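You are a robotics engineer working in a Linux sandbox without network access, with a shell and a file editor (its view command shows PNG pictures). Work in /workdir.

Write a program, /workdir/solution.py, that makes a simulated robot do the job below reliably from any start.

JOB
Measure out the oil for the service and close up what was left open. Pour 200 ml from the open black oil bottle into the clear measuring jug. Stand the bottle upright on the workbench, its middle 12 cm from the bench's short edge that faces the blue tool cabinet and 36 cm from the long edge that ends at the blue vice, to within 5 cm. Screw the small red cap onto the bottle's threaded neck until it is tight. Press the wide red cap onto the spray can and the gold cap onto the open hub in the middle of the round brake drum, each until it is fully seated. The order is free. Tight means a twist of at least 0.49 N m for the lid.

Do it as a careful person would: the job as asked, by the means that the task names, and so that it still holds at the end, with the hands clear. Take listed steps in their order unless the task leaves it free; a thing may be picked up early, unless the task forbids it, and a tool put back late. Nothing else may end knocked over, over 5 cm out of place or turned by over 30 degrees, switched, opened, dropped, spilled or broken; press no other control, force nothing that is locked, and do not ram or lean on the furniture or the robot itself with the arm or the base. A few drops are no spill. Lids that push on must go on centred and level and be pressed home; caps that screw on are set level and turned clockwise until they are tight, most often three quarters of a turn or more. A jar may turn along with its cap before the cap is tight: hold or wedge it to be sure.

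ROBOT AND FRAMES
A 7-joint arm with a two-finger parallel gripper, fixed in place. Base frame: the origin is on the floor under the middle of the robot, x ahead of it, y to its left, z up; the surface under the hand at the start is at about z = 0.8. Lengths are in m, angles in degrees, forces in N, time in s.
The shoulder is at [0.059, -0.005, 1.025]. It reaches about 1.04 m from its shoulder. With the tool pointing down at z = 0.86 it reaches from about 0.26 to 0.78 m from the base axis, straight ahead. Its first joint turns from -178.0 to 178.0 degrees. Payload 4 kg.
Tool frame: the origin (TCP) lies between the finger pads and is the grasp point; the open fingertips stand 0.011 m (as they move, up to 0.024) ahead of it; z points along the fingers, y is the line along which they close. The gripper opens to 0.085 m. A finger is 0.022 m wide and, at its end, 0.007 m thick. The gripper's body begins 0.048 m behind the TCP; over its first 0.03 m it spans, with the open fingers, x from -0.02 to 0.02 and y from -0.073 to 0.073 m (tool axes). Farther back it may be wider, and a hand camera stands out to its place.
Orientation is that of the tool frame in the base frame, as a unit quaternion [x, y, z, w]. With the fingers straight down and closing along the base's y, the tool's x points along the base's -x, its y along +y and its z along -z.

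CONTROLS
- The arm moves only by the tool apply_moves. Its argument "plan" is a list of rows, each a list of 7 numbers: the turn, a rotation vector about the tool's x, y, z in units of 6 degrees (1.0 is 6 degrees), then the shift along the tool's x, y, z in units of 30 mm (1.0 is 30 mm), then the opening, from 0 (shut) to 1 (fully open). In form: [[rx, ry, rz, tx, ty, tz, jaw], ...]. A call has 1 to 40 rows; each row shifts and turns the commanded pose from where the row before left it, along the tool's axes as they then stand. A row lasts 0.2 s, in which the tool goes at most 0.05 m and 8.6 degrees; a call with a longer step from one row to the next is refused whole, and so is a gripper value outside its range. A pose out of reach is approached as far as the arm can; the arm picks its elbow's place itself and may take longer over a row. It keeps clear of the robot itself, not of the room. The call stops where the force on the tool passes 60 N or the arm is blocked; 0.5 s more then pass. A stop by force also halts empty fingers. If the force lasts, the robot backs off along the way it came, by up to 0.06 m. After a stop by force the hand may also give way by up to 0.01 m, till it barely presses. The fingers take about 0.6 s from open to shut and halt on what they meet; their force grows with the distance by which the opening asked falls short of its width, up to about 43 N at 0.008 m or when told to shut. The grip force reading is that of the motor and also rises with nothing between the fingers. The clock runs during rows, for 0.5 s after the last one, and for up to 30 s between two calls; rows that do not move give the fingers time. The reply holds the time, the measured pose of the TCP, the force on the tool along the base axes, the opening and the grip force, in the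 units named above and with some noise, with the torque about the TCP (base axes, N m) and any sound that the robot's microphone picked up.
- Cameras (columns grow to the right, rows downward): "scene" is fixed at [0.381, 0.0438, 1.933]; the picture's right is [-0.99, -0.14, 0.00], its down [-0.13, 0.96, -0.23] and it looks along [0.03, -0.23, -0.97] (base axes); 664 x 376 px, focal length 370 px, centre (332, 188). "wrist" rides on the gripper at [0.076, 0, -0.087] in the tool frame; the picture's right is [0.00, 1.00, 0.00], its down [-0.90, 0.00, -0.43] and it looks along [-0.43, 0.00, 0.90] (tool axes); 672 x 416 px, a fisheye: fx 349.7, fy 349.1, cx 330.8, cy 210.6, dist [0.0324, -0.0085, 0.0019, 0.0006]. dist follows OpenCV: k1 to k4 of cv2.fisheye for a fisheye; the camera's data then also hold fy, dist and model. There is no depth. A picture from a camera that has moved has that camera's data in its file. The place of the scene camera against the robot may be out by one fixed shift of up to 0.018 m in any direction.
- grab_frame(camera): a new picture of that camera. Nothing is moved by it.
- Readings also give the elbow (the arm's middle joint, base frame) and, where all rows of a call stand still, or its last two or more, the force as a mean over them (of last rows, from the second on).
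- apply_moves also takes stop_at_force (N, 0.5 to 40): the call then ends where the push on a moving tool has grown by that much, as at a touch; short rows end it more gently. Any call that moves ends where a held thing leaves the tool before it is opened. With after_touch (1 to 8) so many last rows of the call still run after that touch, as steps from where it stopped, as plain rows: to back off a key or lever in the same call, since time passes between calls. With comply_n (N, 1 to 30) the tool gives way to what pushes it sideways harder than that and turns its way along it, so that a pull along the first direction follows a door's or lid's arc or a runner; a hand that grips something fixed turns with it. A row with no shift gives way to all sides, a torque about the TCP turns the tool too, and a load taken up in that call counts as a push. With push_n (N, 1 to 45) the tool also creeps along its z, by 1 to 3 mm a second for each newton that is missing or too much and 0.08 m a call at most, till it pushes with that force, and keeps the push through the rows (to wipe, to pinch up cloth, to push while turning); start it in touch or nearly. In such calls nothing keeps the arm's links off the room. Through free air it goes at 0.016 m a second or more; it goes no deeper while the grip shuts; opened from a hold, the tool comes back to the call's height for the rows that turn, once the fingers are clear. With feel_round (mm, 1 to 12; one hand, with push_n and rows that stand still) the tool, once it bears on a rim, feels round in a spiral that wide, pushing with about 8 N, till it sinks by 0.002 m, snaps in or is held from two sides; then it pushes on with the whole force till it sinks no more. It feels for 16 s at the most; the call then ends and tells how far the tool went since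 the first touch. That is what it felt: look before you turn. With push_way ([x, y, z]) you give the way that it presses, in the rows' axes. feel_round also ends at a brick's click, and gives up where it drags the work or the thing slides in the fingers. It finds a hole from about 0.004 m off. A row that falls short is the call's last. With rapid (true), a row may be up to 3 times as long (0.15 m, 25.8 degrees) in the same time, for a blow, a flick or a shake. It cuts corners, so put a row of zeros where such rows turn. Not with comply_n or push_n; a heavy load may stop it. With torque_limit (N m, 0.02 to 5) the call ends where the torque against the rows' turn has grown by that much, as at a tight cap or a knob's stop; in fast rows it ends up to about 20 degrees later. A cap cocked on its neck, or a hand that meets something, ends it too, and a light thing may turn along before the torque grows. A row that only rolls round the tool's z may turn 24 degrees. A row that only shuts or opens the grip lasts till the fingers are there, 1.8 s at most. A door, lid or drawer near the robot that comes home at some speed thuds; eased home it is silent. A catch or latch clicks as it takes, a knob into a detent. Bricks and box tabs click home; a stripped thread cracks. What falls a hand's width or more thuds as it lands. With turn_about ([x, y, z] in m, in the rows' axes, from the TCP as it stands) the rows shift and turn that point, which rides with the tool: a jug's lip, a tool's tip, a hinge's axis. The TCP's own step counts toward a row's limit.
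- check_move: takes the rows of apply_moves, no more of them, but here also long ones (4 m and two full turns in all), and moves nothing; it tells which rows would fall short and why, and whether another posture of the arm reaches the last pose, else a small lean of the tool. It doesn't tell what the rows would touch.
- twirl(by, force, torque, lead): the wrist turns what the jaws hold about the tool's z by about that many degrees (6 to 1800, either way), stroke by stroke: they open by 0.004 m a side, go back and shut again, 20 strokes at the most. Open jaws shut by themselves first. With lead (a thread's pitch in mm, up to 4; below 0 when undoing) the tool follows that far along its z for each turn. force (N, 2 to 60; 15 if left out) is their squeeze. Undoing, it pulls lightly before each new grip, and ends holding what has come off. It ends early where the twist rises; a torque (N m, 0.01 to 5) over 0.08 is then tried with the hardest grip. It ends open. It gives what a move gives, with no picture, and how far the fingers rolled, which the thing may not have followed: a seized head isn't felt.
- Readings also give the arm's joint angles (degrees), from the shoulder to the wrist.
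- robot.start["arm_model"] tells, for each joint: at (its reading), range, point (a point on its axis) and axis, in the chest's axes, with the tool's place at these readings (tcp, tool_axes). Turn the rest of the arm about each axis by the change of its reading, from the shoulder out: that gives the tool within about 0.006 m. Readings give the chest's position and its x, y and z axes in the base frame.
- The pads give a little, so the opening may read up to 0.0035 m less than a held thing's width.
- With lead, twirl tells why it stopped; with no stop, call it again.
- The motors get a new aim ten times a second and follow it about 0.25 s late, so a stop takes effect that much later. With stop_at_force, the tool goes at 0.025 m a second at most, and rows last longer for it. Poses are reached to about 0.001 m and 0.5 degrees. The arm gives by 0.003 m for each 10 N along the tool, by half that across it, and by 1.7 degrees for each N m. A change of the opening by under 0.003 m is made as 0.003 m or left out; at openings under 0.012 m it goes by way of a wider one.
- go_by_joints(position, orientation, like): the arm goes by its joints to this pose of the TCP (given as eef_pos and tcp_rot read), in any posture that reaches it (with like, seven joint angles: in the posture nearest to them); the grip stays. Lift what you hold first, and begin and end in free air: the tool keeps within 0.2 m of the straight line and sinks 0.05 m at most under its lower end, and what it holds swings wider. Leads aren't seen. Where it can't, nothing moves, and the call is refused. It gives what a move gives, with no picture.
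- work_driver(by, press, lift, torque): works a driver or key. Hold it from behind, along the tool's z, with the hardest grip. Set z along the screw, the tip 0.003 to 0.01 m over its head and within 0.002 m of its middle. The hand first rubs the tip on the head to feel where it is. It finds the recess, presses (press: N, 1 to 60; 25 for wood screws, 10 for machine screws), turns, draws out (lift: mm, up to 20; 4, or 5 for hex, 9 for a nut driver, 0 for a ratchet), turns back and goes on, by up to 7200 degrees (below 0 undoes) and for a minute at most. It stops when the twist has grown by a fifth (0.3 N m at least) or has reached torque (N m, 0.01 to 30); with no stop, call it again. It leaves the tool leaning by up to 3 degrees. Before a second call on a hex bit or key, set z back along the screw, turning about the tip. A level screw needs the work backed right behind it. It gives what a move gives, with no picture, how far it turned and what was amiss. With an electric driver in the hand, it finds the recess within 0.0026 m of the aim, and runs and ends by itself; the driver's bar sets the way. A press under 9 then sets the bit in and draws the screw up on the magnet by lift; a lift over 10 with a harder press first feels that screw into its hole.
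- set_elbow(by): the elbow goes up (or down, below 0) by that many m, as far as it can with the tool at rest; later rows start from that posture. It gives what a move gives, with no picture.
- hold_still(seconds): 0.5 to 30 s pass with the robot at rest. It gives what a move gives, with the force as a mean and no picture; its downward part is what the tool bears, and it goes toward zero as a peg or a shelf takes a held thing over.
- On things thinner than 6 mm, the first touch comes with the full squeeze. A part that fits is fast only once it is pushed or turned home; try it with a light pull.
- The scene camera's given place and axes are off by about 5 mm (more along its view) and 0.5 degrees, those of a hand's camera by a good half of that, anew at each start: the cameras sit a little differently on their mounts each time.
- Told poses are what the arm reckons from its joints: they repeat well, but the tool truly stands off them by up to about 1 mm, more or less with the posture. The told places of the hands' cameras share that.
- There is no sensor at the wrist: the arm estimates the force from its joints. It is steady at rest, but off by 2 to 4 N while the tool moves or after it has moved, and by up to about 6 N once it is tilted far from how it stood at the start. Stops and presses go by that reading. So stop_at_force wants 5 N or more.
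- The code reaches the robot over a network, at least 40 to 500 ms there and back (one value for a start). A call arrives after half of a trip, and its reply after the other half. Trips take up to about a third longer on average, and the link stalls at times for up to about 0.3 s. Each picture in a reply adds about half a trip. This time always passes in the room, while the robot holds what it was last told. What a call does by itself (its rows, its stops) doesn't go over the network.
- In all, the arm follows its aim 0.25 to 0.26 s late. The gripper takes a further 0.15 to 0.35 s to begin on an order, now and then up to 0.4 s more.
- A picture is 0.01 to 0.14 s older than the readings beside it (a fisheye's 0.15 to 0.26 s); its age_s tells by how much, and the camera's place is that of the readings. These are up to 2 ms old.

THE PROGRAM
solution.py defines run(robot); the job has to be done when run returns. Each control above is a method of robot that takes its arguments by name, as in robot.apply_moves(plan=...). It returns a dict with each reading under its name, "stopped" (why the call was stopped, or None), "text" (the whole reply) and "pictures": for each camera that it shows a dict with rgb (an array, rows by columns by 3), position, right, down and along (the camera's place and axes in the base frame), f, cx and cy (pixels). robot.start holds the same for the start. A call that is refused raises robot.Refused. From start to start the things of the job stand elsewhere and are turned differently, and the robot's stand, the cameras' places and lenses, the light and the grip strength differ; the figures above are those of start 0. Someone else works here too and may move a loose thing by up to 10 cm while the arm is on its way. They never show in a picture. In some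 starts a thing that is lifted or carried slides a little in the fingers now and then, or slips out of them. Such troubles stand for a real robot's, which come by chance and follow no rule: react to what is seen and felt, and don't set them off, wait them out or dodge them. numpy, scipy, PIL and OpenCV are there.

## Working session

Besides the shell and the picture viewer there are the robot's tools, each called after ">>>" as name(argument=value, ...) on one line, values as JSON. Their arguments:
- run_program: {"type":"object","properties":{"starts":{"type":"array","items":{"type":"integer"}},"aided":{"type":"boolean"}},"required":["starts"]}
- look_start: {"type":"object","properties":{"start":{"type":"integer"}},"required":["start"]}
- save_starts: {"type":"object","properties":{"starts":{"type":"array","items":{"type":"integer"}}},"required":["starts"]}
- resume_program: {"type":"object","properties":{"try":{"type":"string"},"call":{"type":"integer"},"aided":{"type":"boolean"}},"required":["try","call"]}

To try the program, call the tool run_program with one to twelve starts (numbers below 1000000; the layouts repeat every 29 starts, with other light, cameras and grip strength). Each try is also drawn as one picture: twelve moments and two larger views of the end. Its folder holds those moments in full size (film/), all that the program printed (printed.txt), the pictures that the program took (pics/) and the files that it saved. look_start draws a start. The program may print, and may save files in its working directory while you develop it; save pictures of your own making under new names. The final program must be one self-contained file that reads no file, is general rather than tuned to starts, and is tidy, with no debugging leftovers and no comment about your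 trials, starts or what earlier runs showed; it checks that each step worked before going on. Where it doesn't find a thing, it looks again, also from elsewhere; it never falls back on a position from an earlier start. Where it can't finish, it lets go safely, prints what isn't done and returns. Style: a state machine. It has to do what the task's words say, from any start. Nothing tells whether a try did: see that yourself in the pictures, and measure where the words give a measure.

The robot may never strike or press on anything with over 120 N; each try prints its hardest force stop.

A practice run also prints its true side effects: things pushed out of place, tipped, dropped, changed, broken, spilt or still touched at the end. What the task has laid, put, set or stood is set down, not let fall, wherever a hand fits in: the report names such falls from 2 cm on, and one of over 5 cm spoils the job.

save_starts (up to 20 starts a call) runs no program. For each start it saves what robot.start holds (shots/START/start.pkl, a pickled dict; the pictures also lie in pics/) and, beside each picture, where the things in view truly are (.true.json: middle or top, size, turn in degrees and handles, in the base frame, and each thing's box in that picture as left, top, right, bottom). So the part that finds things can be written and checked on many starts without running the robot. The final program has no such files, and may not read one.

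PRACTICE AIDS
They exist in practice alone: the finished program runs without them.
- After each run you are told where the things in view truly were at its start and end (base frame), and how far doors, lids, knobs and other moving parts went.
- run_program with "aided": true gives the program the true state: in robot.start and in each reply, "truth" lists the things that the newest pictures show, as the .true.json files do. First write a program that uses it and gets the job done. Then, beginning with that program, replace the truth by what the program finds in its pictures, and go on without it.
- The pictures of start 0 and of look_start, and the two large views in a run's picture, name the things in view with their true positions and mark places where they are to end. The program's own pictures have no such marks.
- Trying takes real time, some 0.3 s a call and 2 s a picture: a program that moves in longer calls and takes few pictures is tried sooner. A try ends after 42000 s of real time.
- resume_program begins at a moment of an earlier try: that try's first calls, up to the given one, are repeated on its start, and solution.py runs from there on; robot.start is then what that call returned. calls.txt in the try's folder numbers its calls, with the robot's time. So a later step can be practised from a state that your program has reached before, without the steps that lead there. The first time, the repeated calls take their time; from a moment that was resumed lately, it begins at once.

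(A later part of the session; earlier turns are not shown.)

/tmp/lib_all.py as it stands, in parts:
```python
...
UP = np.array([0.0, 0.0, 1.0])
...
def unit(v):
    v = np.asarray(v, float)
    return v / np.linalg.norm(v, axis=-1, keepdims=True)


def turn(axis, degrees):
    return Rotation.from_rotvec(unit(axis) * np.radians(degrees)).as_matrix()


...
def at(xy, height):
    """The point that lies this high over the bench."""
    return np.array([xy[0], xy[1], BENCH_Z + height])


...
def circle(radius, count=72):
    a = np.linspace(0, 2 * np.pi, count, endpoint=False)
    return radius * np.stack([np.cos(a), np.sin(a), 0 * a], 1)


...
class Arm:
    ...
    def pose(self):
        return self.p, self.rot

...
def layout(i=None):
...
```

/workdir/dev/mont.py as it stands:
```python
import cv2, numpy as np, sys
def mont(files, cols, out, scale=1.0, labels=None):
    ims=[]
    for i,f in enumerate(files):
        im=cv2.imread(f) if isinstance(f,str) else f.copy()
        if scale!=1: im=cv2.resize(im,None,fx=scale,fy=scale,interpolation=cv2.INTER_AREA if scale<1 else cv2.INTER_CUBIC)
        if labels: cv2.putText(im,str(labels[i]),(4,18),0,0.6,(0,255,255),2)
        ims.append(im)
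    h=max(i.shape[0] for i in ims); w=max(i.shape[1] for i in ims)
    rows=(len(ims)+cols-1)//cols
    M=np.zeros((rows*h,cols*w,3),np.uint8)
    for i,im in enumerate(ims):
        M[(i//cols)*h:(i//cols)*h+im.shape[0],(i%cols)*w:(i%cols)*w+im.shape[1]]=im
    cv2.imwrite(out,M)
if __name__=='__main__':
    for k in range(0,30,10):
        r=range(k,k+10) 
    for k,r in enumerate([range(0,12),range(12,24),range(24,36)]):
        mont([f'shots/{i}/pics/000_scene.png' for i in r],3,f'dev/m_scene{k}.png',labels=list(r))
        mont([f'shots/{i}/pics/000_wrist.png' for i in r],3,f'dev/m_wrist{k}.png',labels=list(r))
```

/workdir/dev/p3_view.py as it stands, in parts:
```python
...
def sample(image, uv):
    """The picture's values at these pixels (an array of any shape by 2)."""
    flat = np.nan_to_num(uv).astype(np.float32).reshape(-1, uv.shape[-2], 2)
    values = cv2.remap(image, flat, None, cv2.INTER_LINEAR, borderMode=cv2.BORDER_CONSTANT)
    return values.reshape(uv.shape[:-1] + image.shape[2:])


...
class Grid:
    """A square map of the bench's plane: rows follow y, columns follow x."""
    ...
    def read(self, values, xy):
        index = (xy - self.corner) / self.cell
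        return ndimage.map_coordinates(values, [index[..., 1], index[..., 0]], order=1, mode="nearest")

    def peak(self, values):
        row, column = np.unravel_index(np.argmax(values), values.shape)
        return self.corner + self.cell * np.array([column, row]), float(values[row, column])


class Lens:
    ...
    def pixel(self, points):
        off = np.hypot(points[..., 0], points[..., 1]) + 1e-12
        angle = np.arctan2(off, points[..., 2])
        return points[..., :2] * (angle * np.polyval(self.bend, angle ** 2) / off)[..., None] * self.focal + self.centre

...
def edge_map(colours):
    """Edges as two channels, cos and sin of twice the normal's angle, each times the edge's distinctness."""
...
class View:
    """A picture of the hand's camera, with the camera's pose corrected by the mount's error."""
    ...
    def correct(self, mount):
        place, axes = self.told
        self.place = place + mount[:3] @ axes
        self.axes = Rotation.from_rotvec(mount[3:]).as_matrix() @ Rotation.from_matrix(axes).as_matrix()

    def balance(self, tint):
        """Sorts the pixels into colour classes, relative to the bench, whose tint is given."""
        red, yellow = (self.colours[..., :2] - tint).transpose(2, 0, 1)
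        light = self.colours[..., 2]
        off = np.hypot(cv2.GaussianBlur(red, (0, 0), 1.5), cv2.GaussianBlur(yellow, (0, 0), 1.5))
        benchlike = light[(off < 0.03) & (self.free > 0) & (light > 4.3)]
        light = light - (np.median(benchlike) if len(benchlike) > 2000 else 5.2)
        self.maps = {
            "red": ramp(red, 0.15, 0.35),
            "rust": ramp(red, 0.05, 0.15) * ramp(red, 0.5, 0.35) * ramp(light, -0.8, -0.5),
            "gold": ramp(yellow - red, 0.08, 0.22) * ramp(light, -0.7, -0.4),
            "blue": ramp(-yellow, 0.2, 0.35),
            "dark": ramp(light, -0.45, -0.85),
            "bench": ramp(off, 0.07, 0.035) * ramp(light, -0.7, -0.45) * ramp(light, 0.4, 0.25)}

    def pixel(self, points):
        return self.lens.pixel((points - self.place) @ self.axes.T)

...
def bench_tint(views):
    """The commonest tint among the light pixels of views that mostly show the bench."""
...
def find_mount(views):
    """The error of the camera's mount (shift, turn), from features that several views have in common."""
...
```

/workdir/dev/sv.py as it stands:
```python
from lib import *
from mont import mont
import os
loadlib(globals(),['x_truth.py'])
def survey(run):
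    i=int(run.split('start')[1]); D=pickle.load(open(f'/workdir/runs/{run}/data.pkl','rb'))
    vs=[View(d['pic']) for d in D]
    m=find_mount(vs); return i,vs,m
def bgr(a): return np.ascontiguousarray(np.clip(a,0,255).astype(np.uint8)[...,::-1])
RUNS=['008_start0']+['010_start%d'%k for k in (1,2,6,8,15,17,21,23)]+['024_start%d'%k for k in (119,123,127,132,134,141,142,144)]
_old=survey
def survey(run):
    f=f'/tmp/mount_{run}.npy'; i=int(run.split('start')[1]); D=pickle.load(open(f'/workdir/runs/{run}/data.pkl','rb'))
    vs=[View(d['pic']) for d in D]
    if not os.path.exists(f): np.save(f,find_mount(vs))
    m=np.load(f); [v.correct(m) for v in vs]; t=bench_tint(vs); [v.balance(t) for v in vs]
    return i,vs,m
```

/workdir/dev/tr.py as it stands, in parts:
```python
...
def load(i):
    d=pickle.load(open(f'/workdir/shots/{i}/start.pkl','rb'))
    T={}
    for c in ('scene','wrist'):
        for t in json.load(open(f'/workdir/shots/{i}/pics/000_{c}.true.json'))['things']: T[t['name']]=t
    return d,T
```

View /workdir/dev/v.png

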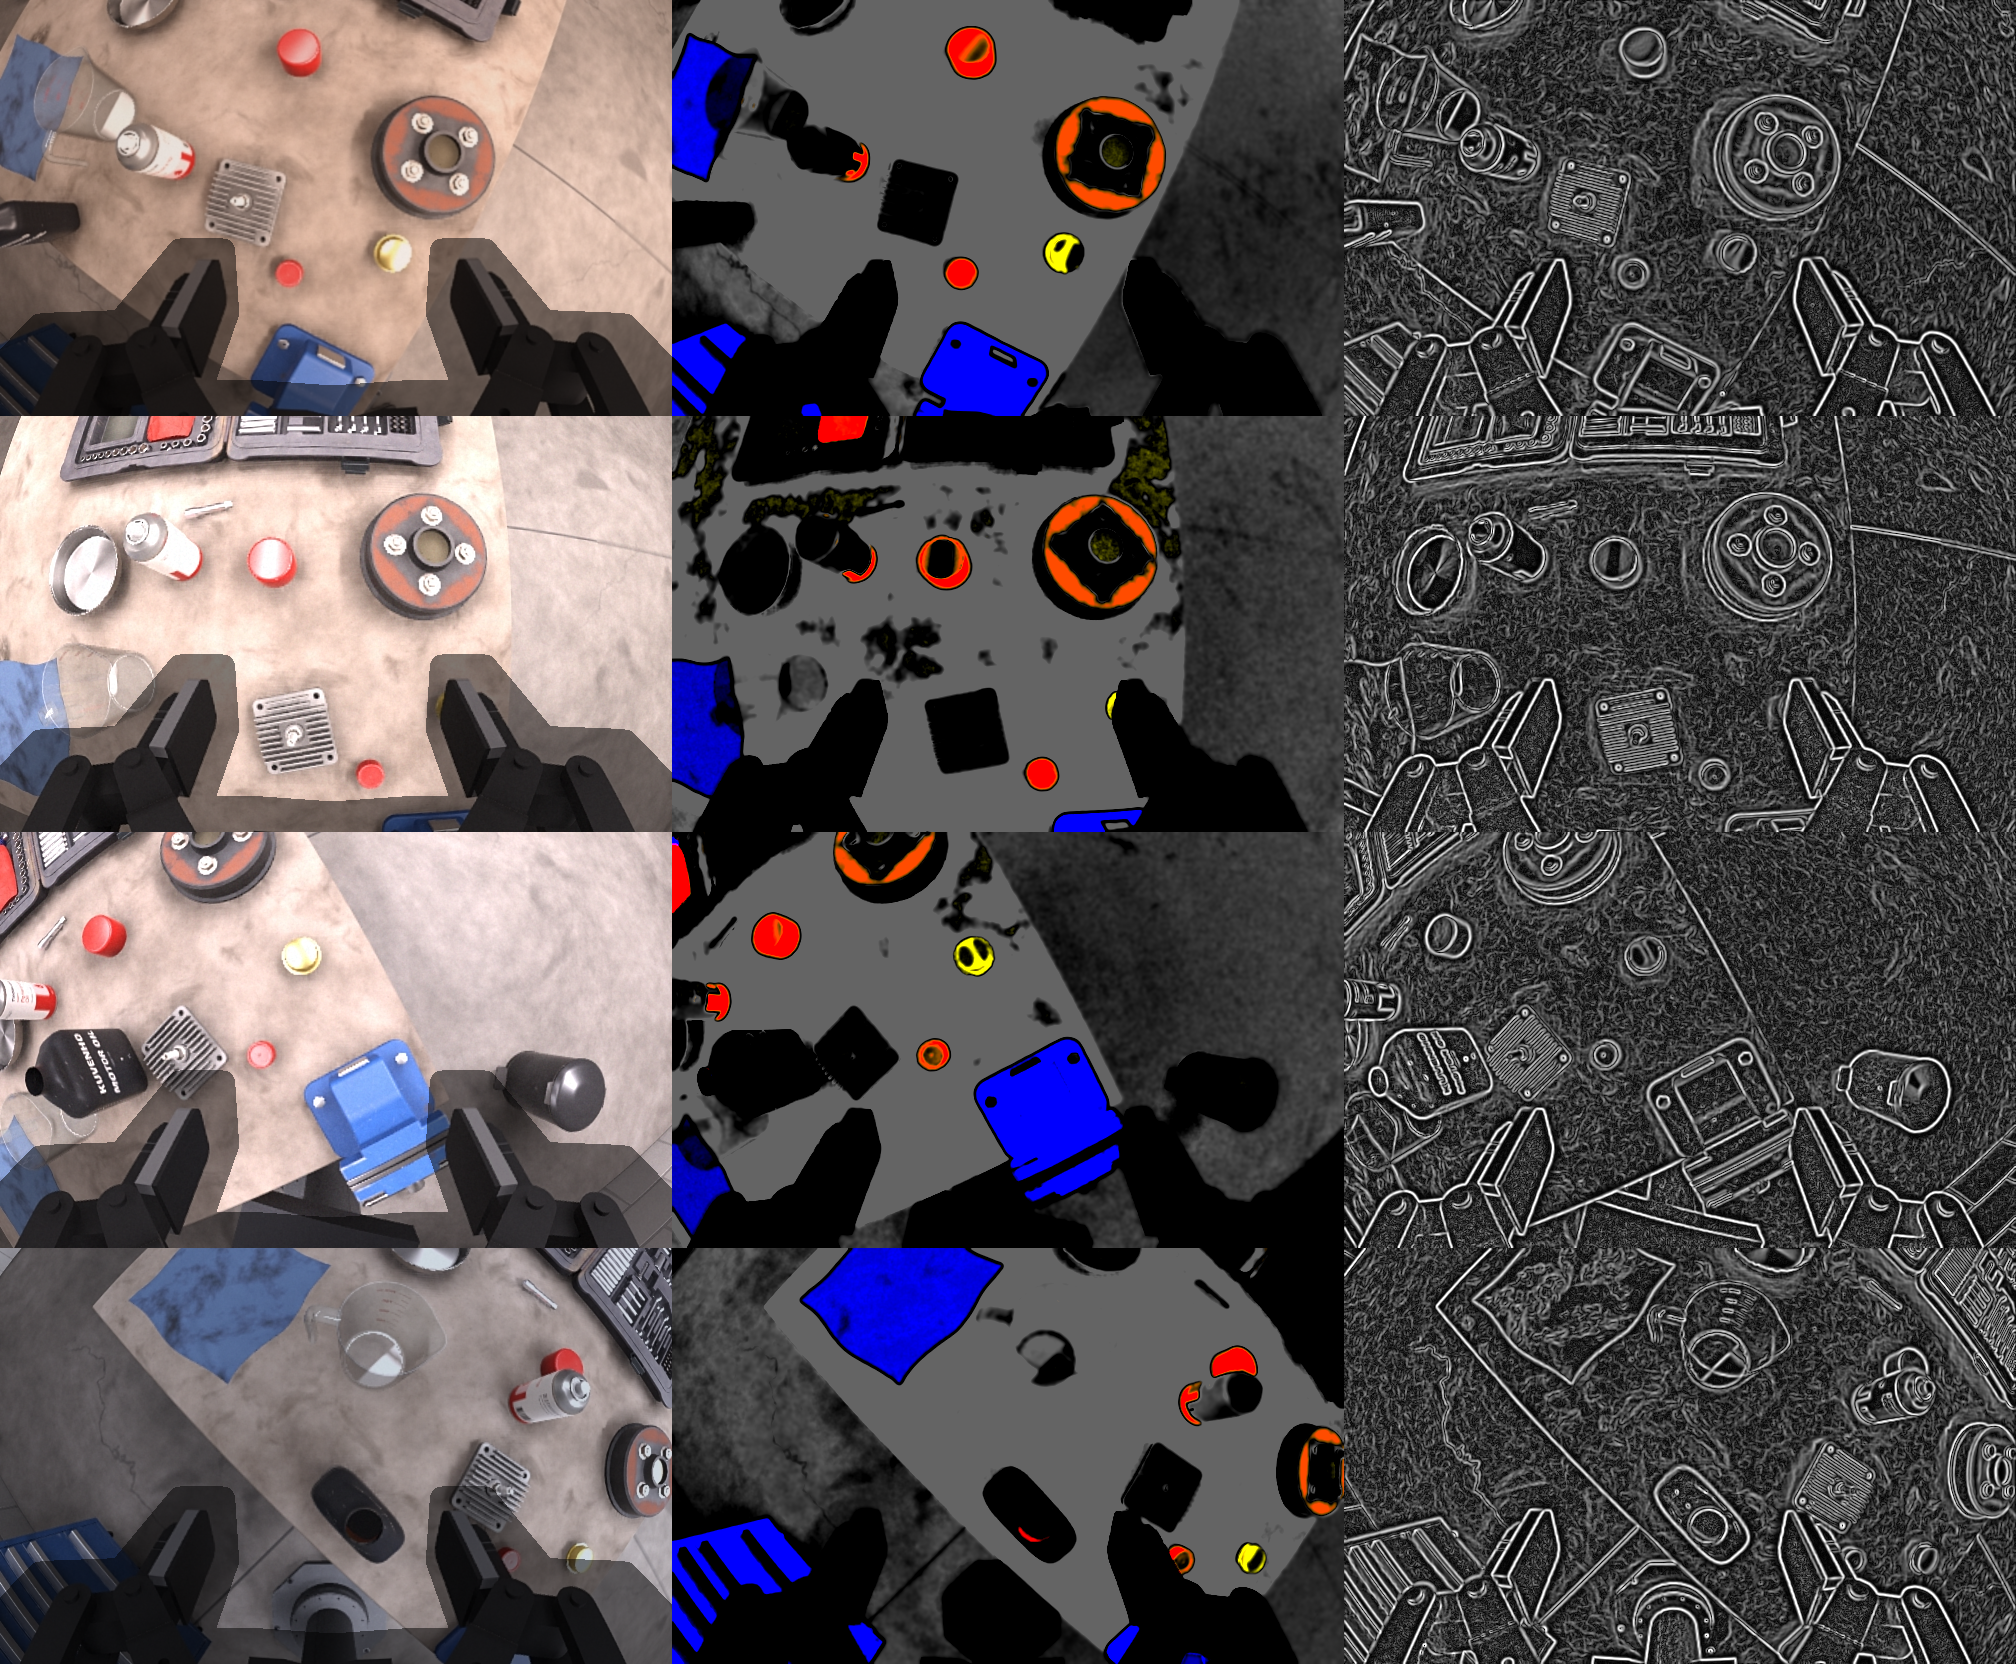

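```bash
cd /workdir/dev && python3 - <<'E'
s=open('p3_view.py').read()
s=s.replace('''        light = self.colours[..., 2]
''','''        red = np.where((self.rgb[..., 0] > 243) & (self.rgb[..., 2] < 240), np.maximum(red, 0), red)
        light = self.colours[..., 2]
''')
open('p3_view.py','w').write(s)
E
cat > p4_find.py <<'E'


def ring(radius, height, count=48):
    return circle(radius, count) + height * UP


def oblong(length, width, corner, height, middle=0.0):
    """A level rectangle with round corners."""
    points = np.roll(circle(corner, 32) @ turn(UP, 360 / 64).T, 0, 0)
    return points + np.sign(points) * [length / 2 - corner, width / 2 - corner, 0] + [middle, 0, height]


def lathed(*profile):
    return np.concatenate([ring(radius, height) for radius, height in profile])


class Shape:
    """The looks of a thing, about the middle of its foot.

    parts are convex clouds of points; rims are closed edges that show from above; cues are what singles it out
    on the bench: (map, height, inner radius, outer radius, weight).
    """

    def __init__(self, radius, height, parts, rims=(), cues=(), colour=None):
        self.radius, self.height = radius, height
        self.parts, self.rims, self.cues, self.colour = parts, list(rims), cues, colour

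    def hulls(self, view, pose):
        pixels = [view.pixel(part @ pose[1].T + pose[0]).astype(np.float32) for part in self.parts]
        corners = [cv2.convexHull(uv, returnPoints=False)[:, 0] for uv in pixels]
        return [(part[i], uv[i]) for part, uv, i in zip(self.parts, pixels, corners)]

    def outline(self, view, pose):
        """Points of the edges that a view shows, their normals in the picture, and which lie on the contour."""
        hulls = self.hulls(view, pose)
        found = []
        for k, loop in enumerate([hull[0] for hull in hulls] + self.rims):
            loop = np.concatenate([loop, loop[:1]])
            steps = np.linalg.norm(np.diff(view.pixel(loop @ pose[1].T + pose[0]), axis=0), axis=1)
            way = np.concatenate([[0], np.cumsum(steps)])
            marks = np.linspace(0, way[-1], int(np.clip(way[-1] / 4, 16, 100)), endpoint=False)
            points, ahead, behind = (np.stack([np.interp(marks + shift, way, c, period=way[-1]) for c in loop.T], 1)
                                     for shift in (0, 1.5, -1.5))
            uv, a, b = (view.pixel(x @ pose[1].T + pose[0]) for x in (points, ahead, behind))
            seen = sample(view.free, uv[None])[0] > 0.99
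            for j, (_, other) in enumerate(hulls):
                if j != k < len(hulls):
                    seen &= [cv2.pointPolygonTest(other, point, False) < 0 for point in uv.tolist()]
            normals = unit((a - b) @ [[0, -1], [1, 0]] + 1e-9)
            found.append((points[seen], normals[seen], np.full(seen.sum(), k < len(hulls))))
        return [np.concatenate(part) for part in zip(*found)]


SHAPES = {
    "small cap": Shape(0.02, 0.022, [lathed((0.0197, 0), (0.0197, 0.0205), (0.0185, 0.022))], colour="red", cues=[
        ("red", 0.012, 0, 0.018, 1), ("red", 0.012, 0.03, 0.038, -2), ("edge", 0.018, 0.018, 0.023, 0.5)]),
    "wide cap": Shape(0.033, 0.046, [lathed((0.033, 0), (0.0325, 0.042), (0.029, 0.046))], colour="red", cues=[
        ("red", 0.023, 0.018, 0.032, 1), ("red", 0.023, 0.056, 0.066, -1), ("edge", 0.04, 0.03, 0.036, 0.5)]),
    "gold cap": Shape(0.028, 0.03, [lathed((0.024, 0), (0.028, 0.007), (0.028, 0.009), (0.0248, 0.024), (0.016, 0.029))],
                      colour="gold", cues=[
        ("gold", 0.012, 0, 0.028, 1.5), ("gold", 0.012, 0.04, 0.05, -1.5), ("edge", 0.009, 0.026, 0.031, 0.5)]),
    "drum": Shape(0.094, 0.068, [lathed((0.094, 0), (0.094, 0.006), (0.088, 0.046))],
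                  [ring(0.088, 0.046), ring(0.0312, 0.068), ring(0.0245, 0.068)], [
        ("rust", 0.046, 0.068, 0.082, 1), ("rust", 0.046, 0, 0.04, -1), ("edge", 0.046, 0.085, 0.091, 0.5)]),
    "can": Shape(0.033, 0.161, [lathed((0.033, 0), (0.033, 0.13), (0.024, 0.143), (0.014, 0.149))],
                 [ring(0.033, 0.13), ring(0.014, 0.149)], [
        ("edge", 0.13, 0.03, 0.036, 1), ("edge", 0.149, 0.011, 0.017, 0.5), ("red", 0.005, 0.026, 0.035, 1),
        ("bench", 0.13, 0, 0.028, -0.5), ("dark", 0.1, 0, 0.028, -0.5), ("red", 0.13, 0, 0.028, -0.5)]),
    "jug": Shape(0.06, 0.145, [lathed((0.044, 0), (0.059, 0.145))], [ring(0.059, 0.145), ring(0.043, 0.004)], [
        ("edge", 0.145, 0.056, 0.062, 1.5), ("edge", 0.004, 0.04, 0.046, 1.5), ("dark", 0.07, 0, 0.04, -0.5),
        ("red", 0.07, 0, 0.04, -1)]),
    "bottle": Shape(0.06, 0.223, [
        np.concatenate([oblong(0.11, 0.05, 0.02, 0), oblong(0.117, 0.056, 0.022, 0.008),
                        oblong(0.117, 0.056, 0.022, 0.15), oblong(0.1, 0.05, 0.022, 0.175), ring(0.018, 0.205)]),
        lathed((0.017, 0.205), (0.017, 0.223))], colour="dark", cues=[
        ("dark", 0.17, 0, 0.026, 0.6), ("dark", 0.215, 0, 0.016, 0.4), ("bench", 0.01, 0, 0.026, -0.5),
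        ("bench", 0.09, 0, 0.026, -0.5), ("dark", 0.17, 0.075, 0.09, -0.6), ("dark", 0.01, 0.075, 0.09, -0.3)]),
    "vice": Shape(0.1, 0.125, [oblong(0.126, 0.166, 0.02, 0.012)], colour="blue", cues=[
        ("blue", 0.04, 0, 0.05, 1), ("blue", 0.0, 0.1, 0.14, -1), ("blue", 0.12, 0, 0.05, 0.3)]),
}


class Chart:
    """Views laid over one another on level planes, where what lies at a plane's height comes out sharp."""

    def __init__(self, views, centre, half):
        self.views, self.grid = views, Grid(centre, half, 0.003)
        self.pixels = {}

    def layer(self, kind, height):
        """The sum of a map over the views, and the number of views that see each cell."""
        if height not in self.pixels:
            points = self.grid.points(height).astype(np.float32)
            self.pixels[height] = [view.pixel(points) for view in self.views]
        total = count = 0
        for view, uv in zip(self.views, self.pixels[height]):
            free = cv2.erode(sample(view.free, uv), np.ones((3, 3)))
            if kind == "edge":
                total = total + edge_map(sample(view.colours, uv)) * free[..., None]
            else:
                total = total + sample(view.maps[kind], uv) * free
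            count = count + free
        return total, count

    def response(self, cues):
        score = 0
        for kind, height, inner, outer, weight in cues:
            offsets = Grid((0, 0), outer, self.grid.cell).points(0)
            radius, angle = np.hypot(offsets[..., 0], offsets[..., 1]), np.arctan2(offsets[..., 1], offsets[..., 0])
            kernel = np.float32((radius >= inner) & (radius <= outer))
            kernel /= kernel.sum()
            total, count = self.layer(kind, height)
            if kind == "edge":
                total = sum(cv2.filter2D(total[..., k], -1, kernel * wave(2 * angle))
                            for k, wave in enumerate((np.cos, np.sin)))
            else:
                total = cv2.filter2D(total, -1, kernel)
            score = score + weight * total / np.maximum(cv2.filter2D(count, -1, kernel), min(1.5, len(self.views) * 0.7))
        return score

    def candidates(self, shape, allowed, count):
        """The likeliest places of a thing, with their scores."""
        xy = self.grid.points(0)[..., :2]
        score = np.where(allowed(xy), self.response(shape.cues), -9)
        for _ in range(count):
            place, value = self.grid.peak(score)
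            score[np.linalg.norm(xy - place, axis=-1) < 0.035] = -9
            yield place, value


def fit(shape, views, pose, spread, rounds=6):
    """Moves a pose (foot, axes) until the shape's edges lie on those of the views. Gives the pose and how well.

    spread tells how far the pose may be off along and about the base axes.
    """
    random = np.random.default_rng(0)
    outlines = [shape.outline(view, pose) for view in views]
    seen = sum(len(outline[0]) for outline in outlines)
    if seen < 12:
        return pose, 0.0
    pivot = shape.height / 2 * UP

    def moved(changes):
        rot = Rotation.from_rotvec(changes[:, 3:], degrees=True).as_matrix() @ pose[1]
        return pose[0] + changes[:, :3] + pose[1] @ pivot - rot @ pivot, rot

    def scores(changes):
        p, rot = moved(changes)
        total = np.zeros(len(changes))
        for view, (points, normals, contour) in zip(views, outlines):
            if len(points):
                uv = view.pixel(p[:, None] + points @ rot.transpose(0, 2, 1))
                wave = np.stack([normals[:, 0] ** 2 - normals[:, 1] ** 2, 2 * normals.prod(1)], 1)
                total += (sample(view.edges, uv) * wave).sum((1, 2))
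                if shape.colour:
                    inside, outside = (sample(view.maps[shape.colour], uv + side * normals) for side in (-3, 3))
                    total += 0.5 * (inside - outside) @ contour
        return total / seen

    best = np.zeros(6)
    changes = random.uniform(-1, 1, (300, 6)) * spread
    for _ in range(rounds):
        changes[0] = best
        values = scores(changes)
        elite = changes[np.argsort(-values)[:10]]
        best = elite[0]
        changes = best + random.normal(0, 0.45, (100, 10)) @ (elite - elite.mean(0))
    p, rot = moved(best[None])
    return (p[0], rot[0]), float(values.max())
E
cat > t8.py <<'E'
exec(open('sv.py').read())
K={'small cap':'small','wide cap':'wide','gold cap':'gold','drum':'drum','can':'can','jug':'jug','bottle':'bottle','vice':'vice'}
for run in RUNS:
    i,vs,m=survey(run); T=layout(i); T['vice']=T['B'](.255,.43); t=time.time()
    c=np.mean([v.place for v in vs],0); ch=Chart(vs,unit(c[:2])*0.6,0.6); print(run[4:].ljust(9),end=' ')
    Rb=turn(UP,T['yaw'])[:2,:2]
    on=lambda xy:(((xy-T['corner'])@Rb)<0).all(-1)&(np.linalg.norm(xy,axis=-1)<1.05)
    for n,k in K.items():
        cs=list(ch.candidates(SHAPES[n],on if n!='vice' else lambda xy:np.linalg.norm(xy,axis=-1)<0.9,3)); e=[np.linalg.norm(p-T[k]) for p,_ in cs]; j=int(np.argmin(e))
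        print('%s%s %2.0f %.2f/%.2f|'%(k[:3],'!!' if j or e[j]>0.02 else '',e[j]*1000,cs[j][1],cs[0 if j else 1][1]),end=' ')
    print('%.1fs'%(time.time()-t))
E
python3 t8.py
```

```text
start0    sma  3 1.09/0.35| wid  3 1.11/0.90| gol  2 0.86/0.25| dru  3 1.05/0.28| can!!  2 0.94/0.97| jug  1 1.39/0.56| bot  5 0.72/0.47| vic!! 32 0.67/0.75| 2.7s
start1    sma  1 1.38/0.43| wid  1 1.34/0.44| gol  3 1.20/0.24| dru  3 1.13/0.23| can  1 0.97/0.60| jug  3 0.97/0.55| bot  5 0.62/0.40| vic  3 1.11/1.06| 2.4s
start2    sma  2 1.33/0.41| wid  3 1.24/0.40| gol  1 0.84/0.24| dru  3 1.10/0.23| can  1 0.83/0.43| jug  2 1.07/0.65| bot  6 0.74/0.55| vic!! 24 1.04/0.94| 2.3s
start6    sma  1 1.32/0.29| wid  1 1.27/0.86| gol  2 1.03/0.24| dru  2 1.09/0.29| can!!  2 0.91/1.00| jug  4 1.23/0.49| bot!! 32 0.53/0.32| vic!! 35 0.73/0.77| 2.4s
start8    sma  3 1.25/0.46| wid  5 1.34/0.39| gol  1 1.07/0.21| dru  2 1.07/0.26| can  2 0.80/0.49| jug  3 0.96/0.61| bot  7 0.85/0.45| vic  4 1.19/1.05| 2.3s
start15   sma  2 1.41/0.39| wid  4 0.96/0.42| gol  1 1.19/0.20| dru  2 1.07/0.27| can  1 0.86/0.27| jug  6 1.16/0.52| bot  5 0.81/0.63| vic  6 1.18/1.05| 2.3s
start17   sma  0 1.38/0.37| wid  3 1.36/0.43| gol  1 1.09/0.23| dru  3 1.11/0.23| can  1 1.04/0.59| jug  4 0.87/0.57| bot  4 0.74/0.43| vic 16 1.10/0.96| 2.3s
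start21   sma  2 1.38/0.32| wid  2 0.88/0.41| gol  2 1.10/0.23| dru  5 1.12/0.26| can  1 0.87/0.25| jug  4 1.41/0.71| bot  3 0.82/0.54| vic!! 17 0.88/0.96| 1.9s
start23   sma  1 1.21/0.52| wid  1 1.29/0.40| gol  2 1.02/0.22| dru  2 1.14/0.25| can  2 1.11/0.53| jug  4 1.12/0.48| bot  1 0.79/0.52| vic  7 1.18/1.07| 2.0s
start119  sma  1 1.21/0.35| wid  4 1.19/0.37| gol  1 0.81/0.26| dru  4 1.09/0.23| can  2 0.87/0.45| jug  2 1.08/0.48| bot  7 0.77/0.48| vic!! 15 1.04/1.13| 2.7s
start123  sma  3 1.03/0.39| wid  2 1.05/0.43| gol  1 0.79/0.24| dru  4 1.08/0.31| can  2 0.92/0.34| jug  4 1.08/0.49| bot  4 0.75/0.58| vic  4 1.11/1.01| 2.8s
start127  sma  4 1.10/0.34| wid  3 1.11/0.73| gol  2 0.86/0.24| dru  3 1.09/0.24| can  4 0.85/0.52| jug  3 1.13/0.63| bot  1 0.82/0.46| vic 12 1.14/1.06| 2.7s
start132  sma  3 1.28/0.57| wid  3 1.31/0.44| gol  3 0.99/0.25| dru  2 1.08/0.22| can  4 0.90/0.57| jug  4 1.21/0.44| bot  4 0.40/0.36| vic  7 1.05/0.91| 2.6s
start134  sma  7 0.96/0.34| wid  1 1.27/0.82| gol  4 0.84/0.24| dru  2 1.10/0.20| can  2 0.78/0.75| jug  2 1.22/0.47| bot  4 0.70/0.48| vic!!  4 0.99/1.04| 2.6s
start141  sma  3 1.28/0.33| wid  2 1.34/0.41| gol  2 1.07/0.22| dru  2 1.12/0.27| can  2 0.84/0.63| jug  3 1.23/0.44| bot 12 0.71/0.48| vic  3 1.08/0.94| 2.7s
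start142  sma  1 0.88/0.55| wid  2 1.28/0.75| gol  1 0.92/0.23| dru  2 1.10/0.21| can  1 0.81/0.42| jug  4 1.07/0.72| bot  5 0.76/0.43| vic  9 1.16/1.10| 2.7s
start144  sma  4 1.27/0.28| wid  4 1.29/0.40| gol  1 1.05/0.22| dru  5 1.04/0.25| can  4 0.85/0.47| jug  4 1.07/0.45| bot  4 0.68/0.39| vic!!  7 0.87/0.99| 2.8s
```

```bash
cd /workdir/dev && cat >> sv.py <<'E'
def over(v,shape,pose,size=330,k=None,c=None):
    pts,nm,ct=shape.outline(v,pose); uv=v.pixel(pts@pose[1].T+pose[0])
    if c is None:
        al=v.pixel(np.concatenate(shape.parts+shape.rims)@pose[1].T+pose[0]); c=(al.min(0)+al.max(0))/2; k=size/(np.ptp(al,axis=0).max()*1.25)
    A=np.array([[k,0,size/2-k*c[0]],[0,k,size/2-k*c[1]]])
    im=cv2.warpAffine(bgr(v.rgb),A,(size,size),flags=cv2.INTER_CUBIC)
    for u in uv: cv2.circle(im,tuple(np.int32(np.round((A@[*u,1])*16))),14,(0,255,0),-1,cv2.LINE_AA,4)
    return im
def close(run,names,mount=None):
    D=[pickle.load(open(f'/workdir/runs/{run}/{n}.pkl','rb')) for n in names]
    return [View(d['pic'],d.get('w',0.085),np.zeros(6) if mount is None else mount) for d in D]
E
cat > t9.py <<'E'
exec(open('sv.py').read())
N4='bottle_top bottle_top2 can_top can_top2 drum_top drum_top2 gold_top gold_top2 jug_top jug_top2 lid_top lid_top2 red_top red_top2'.split(); N5='bottle_wide can_obl can_side drum_obl drum_side jug_side'.split()
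vs=close('004_start4',N4)+close('005_start4',N5); V=dict(zip(N4+N5,vs))
if not os.path.exists('/tmp/m4.npy'): np.save('/tmp/m4.npy',find_mount(vs))
m=np.load('/tmp/m4.npy'); print(m.round(4)); [v.correct(m) for v in vs]; t=bench_tint(vs[:14]); [v.balance(t) for v in vs]
T=layout(4); ims=[]
for n,k,names in (('small cap','small','lid_top lid_top2 bottle_top'),('wide cap','wide','red_top can_top drum_side'),('gold cap','gold','gold_top gold_top2 bottle_top'),('drum','drum','drum_top drum_obl drum_side'),('can','can','can_obl can_side jug_side'),('jug','jug','bottle_top bottle_top2 jug_side'),('bottle','bottle','bottle_top bottle_top2 bottle_wide jug_side')):
    for nm in names.split():
        pose=(at(T[k],0),turn(UP,T['bottle_yaw'])); sp=np.array([.005,.005,0,0,0,5*(k=='bottle')])
        pose,q=fit(SHAPES[n],[V[nm]],pose,sp); pose,q=fit(SHAPES[n],[V[nm]],pose,sp/3)
        print(n,nm,((pose[0][:2]-T[k])*1000).round(1),round(q,2)); ims.append(over(V[nm],SHAPES[n],pose))
mont(ims,6,'v.png')
E
python3 t9.py
```

```text
[ 0.0013  0.002   0.0001 -0.0054  0.0046  0.001 ]
small cap lid_top [-0.2 -0.4] 1.26
small cap lid_top2 [-0.2 -0.6] 1.26
small cap bottle_top [ 0.3 -1.4] 0.92
wide cap red_top [ 0.1 -1.5] 1.15
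wide cap can_top [-0.4 -1.3] 1.14
wide cap drum_side [0. 0.] 1.28
gold cap gold_top [-1.2 -0.7] 0.91
gold cap gold_top2 [-0.8 -0.5] 0.87
gold cap bottle_top [ 0.9 -3.5] 0.73
drum drum_top [ 1.3 -0.9] 0.41
drum drum_obl [-1.5 -0.5] 0.48
drum drum_side [ 0.6 -1.1] 0.62
can can_obl [ 0.5 -1.8] 0.39
can can_side [-0.7 -4.1] 0.35
can jug_side [11.7 -6.3] 0.33
jug bottle_top [2.  0.8] 0.42
jug bottle_top2 [1.7 1. ] 0.38
jug jug_side [-1.9 -2.8] 0.31
bottle bottle_top [ 0.1 -0.7] 0.85
bottle bottle_top2 [-3.1 -0.6] 1.07
bottle bottle_wide [ 0.7 -1.4] 0.81
bottle jug_side [ 7.  -8.2] 0.76
```

View /workdir/dev/v.png

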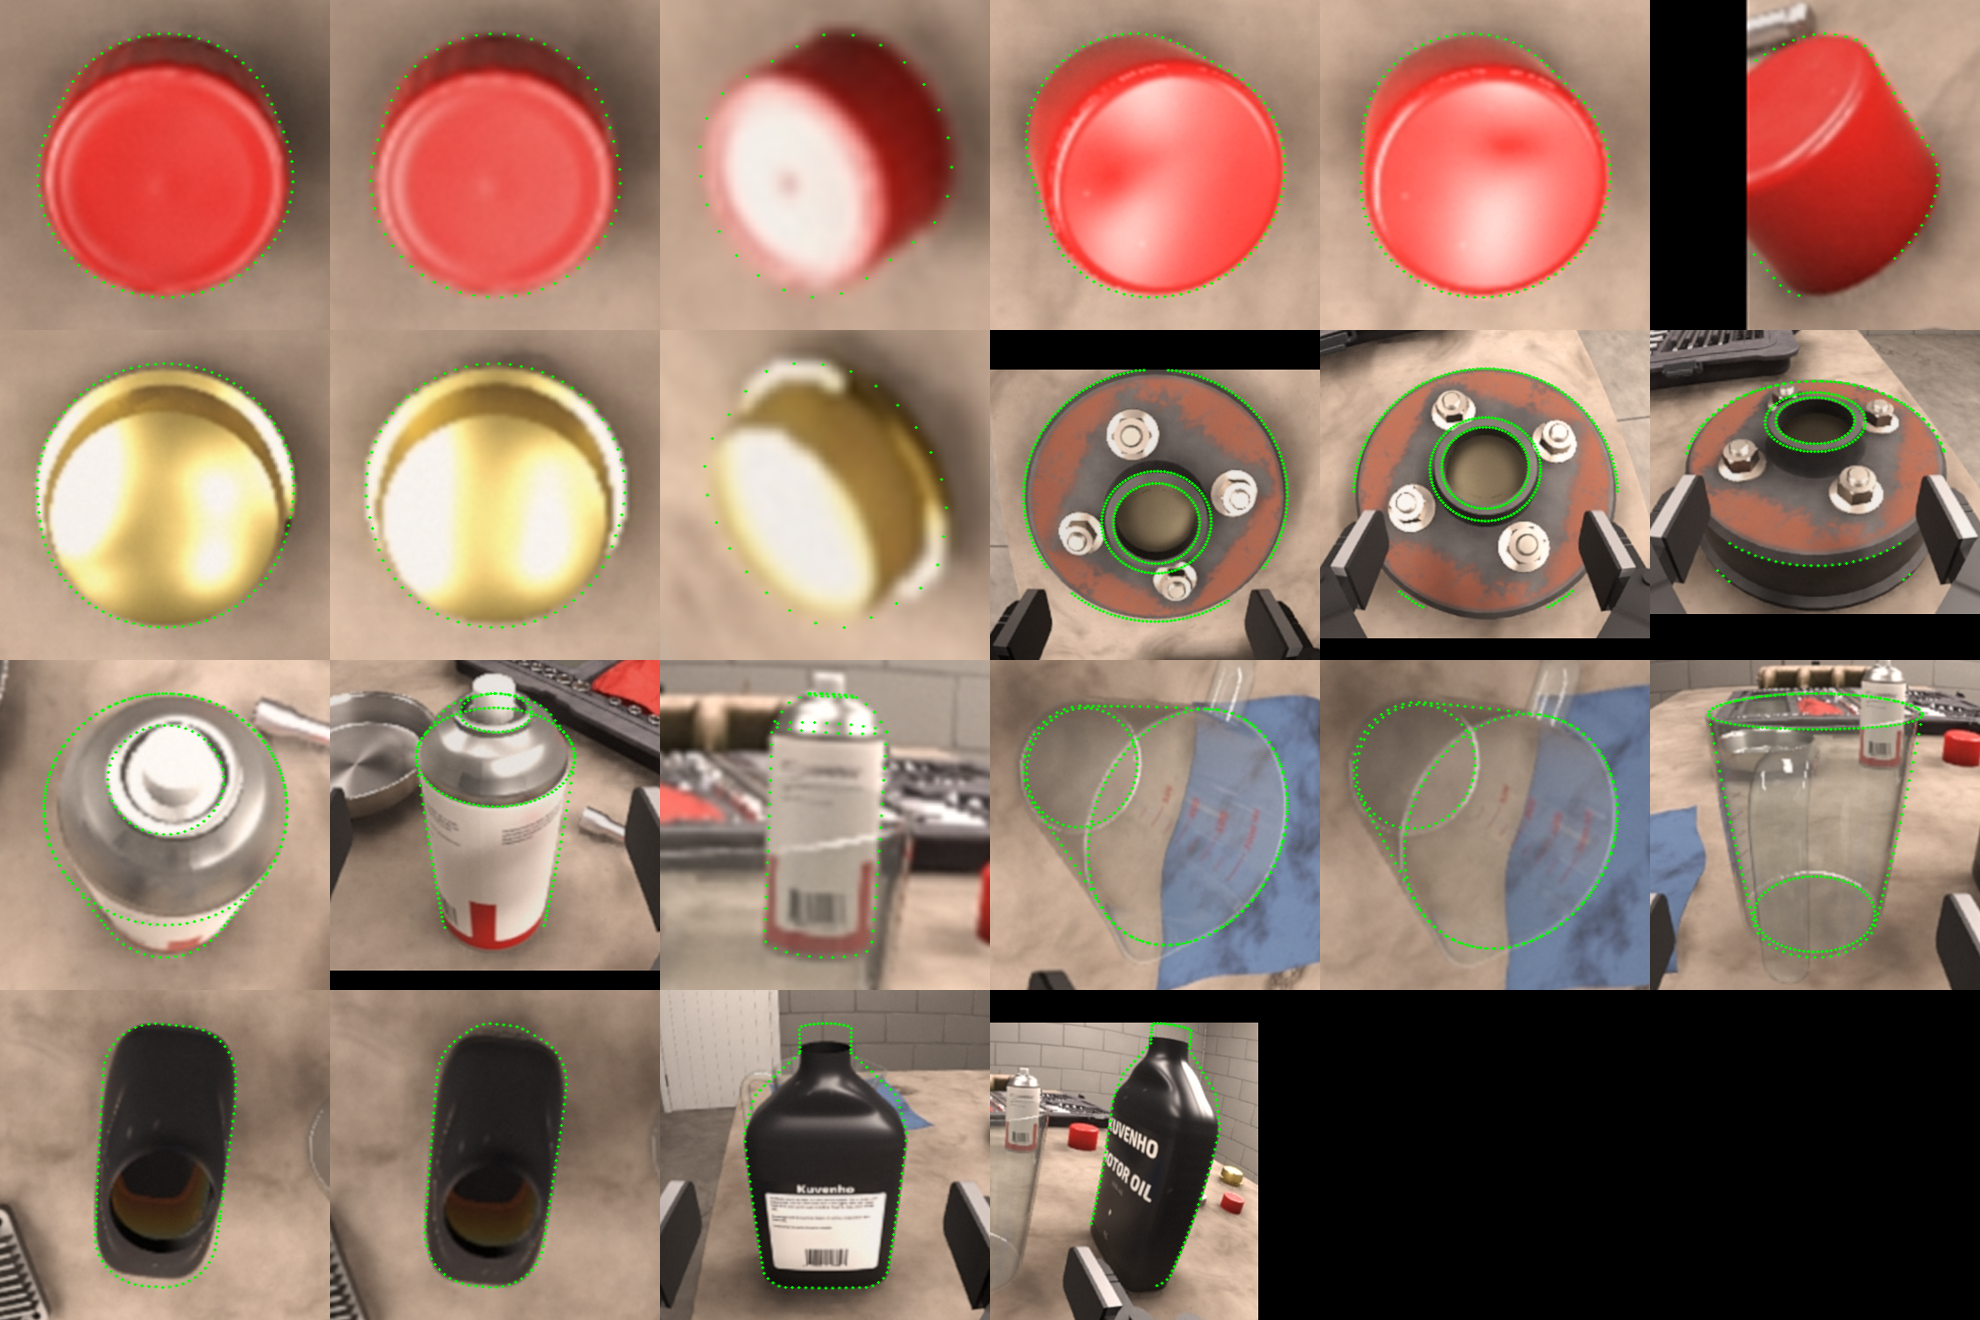

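```bash
cd /workdir/dev && cat > t10.py <<'E'
exec(open('sv.py').read())
N4='bottle_top bottle_top2 can_top can_top2 drum_top drum_top2 gold_top gold_top2 jug_top jug_top2 lid_top lid_top2 red_top red_top2'.split(); N5='bottle_wide can_obl can_side drum_obl drum_side jug_side'.split()
vs=close('004_start4',N4)+close('005_start4',N5); V=dict(zip(N4+N5,vs))
m=np.load('/tmp/m4.npy'); [v.correct(m) for v in vs]; t=bench_tint(vs[:14]); [v.balance(t) for v in vs]
T=layout(4)
M={
'drum':('drum','drum_top drum_top2 drum_obl drum_side red_top can_top gold_top',lambda a:Shape(.094,.068,[lathed((a[0],0),(a[0],a[1]),(a[2],a[3]-.002),(a[2]-.0015,a[3]))],[ring(a[4],a[5]),ring(a[6],a[5])]),[.094,.006,.087,.048,.0312,.068,.0245]),
'can':('can','can_obl can_side jug_side jug_top jug_top2 bottle_wide can_top red_top',lambda a:Shape(.033,.16,[lathed((a[0],0),(a[0],a[1]),(a[2],a[3]),(a[4],a[5]))],[ring(a[6],a[7]),ring(a[4],a[5])]),[.032,.125,.024,.14,.015,.147,.0325,.122]),
'jug':('jug','bottle_top bottle_top2 jug_side jug_top jug_top2',lambda a:Shape(.06,.145,[lathed((a[0],0),(a[1],a[2]))],[ring(a[1],a[2]),ring(a[3],a[4])]),[.044,.059,.143,.043,.004]),
'bottle':('bottle','bottle_top bottle_top2 bottle_wide jug_side',lambda a:Shape(.06,.22,[np.concatenate([oblong(a[0]-.008,a[1]-.008,a[2],0),oblong(a[0],a[1],a[2],.008),oblong(a[0],a[1],a[2],a[3]),oblong(a[4],a[5],a[6],a[7]),ring(a[8]+.002,a[9])]),lathed((a[8],a[9]),(a[8],a[10]))],colour='dark'),[.116,.056,.018,.145,.1,.05,.02,.165,.017,.195,.212]),
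'gold':('gold','gold_top gold_top2 bottle_top jug_side lid_top2',lambda a:Shape(.028,.03,[lathed((.024,0),(a[0],a[1]),(a[0],a[1]+.002),(a[2],a[3]),(a[4],a[5]))],colour='gold'),[.028,.007,.0248,.024,.016,.029]),
'wide':('wide','red_top red_top2 can_top can_top2 drum_top jug_side',lambda a:Shape(.033,.046,[lathed((a[0],0),(a[1],a[2]-.003),(a[1]-.003,a[2]))],colour='red'),[.033,.0325,.046]),
'small':('small','lid_top lid_top2 bottle_top jug_side',lambda a:Shape(.02,.022,[lathed((a[0],0),(a[0],a[1]-.0015),(a[0]-.0012,a[1]))],colour='red'),[.0197,.022]),
}
def score(shape,views,pose):
    tot=n=0
    for v in views:
        pts,nm,ct=shape.outline(v,pose)
        if not len(pts): continue
        uv=v.pixel(pts@pose[1].T+pose[0])[None]; wave=np.stack([nm[:,0]**2-nm[:,1]**2,2*nm.prod(1)],1)
        tot+=(sample(v.edges,uv)*wave).sum(); n+=len(pts)
        if shape.colour: tot+=0.5*((sample(v.maps[shape.colour],uv-3*nm)-sample(v.maps[shape.colour],uv+3*nm))@ct)[0]
    return tot/n
ims=[]
for n in sys.argv[1:]:
    k,names,mk,a0=M[n]; views=[V[x] for x in names.split()]; rng=np.random.default_rng(0)
    x=np.array(a0+[0,-.0007,0]); f=lambda x:score(mk(x[:-3]),views,(at(T[k]+x[-3:-1],0),turn(UP,T['bottle_yaw']+x[-1]*300)))-0.0003*(((x-x0)/0.002)**2).sum(); x0=x.copy(); b=f(x)
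    for it in range(1500):
        y=x+rng.normal(0,1,len(x))*rng.choice([.0002,.0006,.002])*(rng.random(len(x))<0.3); s=f(y)
        if s>b: x,b=y,s
    print(n,round(b,2),x.round(4).tolist())
    ims+=[over(v,mk(x[:-3]),(at(T[k]+x[-3:-1],0),turn(UP,T['bottle_yaw']+x[-1]*300)),400) for v in views[:4]]
mont(ims,4,'v_%s.png'%sys.argv[1])
E
python3 t10.py drum can gold wide & python3 t10.py bottle jug small; wait; python3 -c "
import cv2,numpy as np
a=cv2.imread('v_drum.png'); b=cv2.imread('v_bottle.png'); cv2.imwrite('v.png',np.vstack([a[:1200],b[:800]]))"
```

```text
bottle 1.29 [0.1175, 0.0536, 0.0186, 0.147, 0.1017, 0.0524, 0.0242, 0.1626, 0.0165, 0.1939, 0.2099, 0.0006, -0.0009, 0.0014]
jug 0.47 [0.0508, 0.0603, 0.1447, 0.0482, 0.0044, 0.0021, -0.0004, 0.0009]
small 1.21 [0.0197, 0.0208, 0.0, -0.0005, 0.0026]
drum 0.88 [0.0933, 0.0076, 0.0866, 0.0485, 0.0291, 0.0677, 0.0237, -0.0004, -0.0009, 0.0008]
can 0.46 [0.0319, 0.1261, 0.0277, 0.1394, 0.0151, 0.1485, 0.0298, 0.1248, -0.0001, -0.0025, 0.0014]
gold 0.98 [0.028, 0.0096, 0.0238, 0.0239, 0.0187, 0.0301, -0.0006, -0.0006, -0.0006]
wide 1.31 [0.0322, 0.0317, 0.045, -0.0, -0.0012, 0.0027]
```

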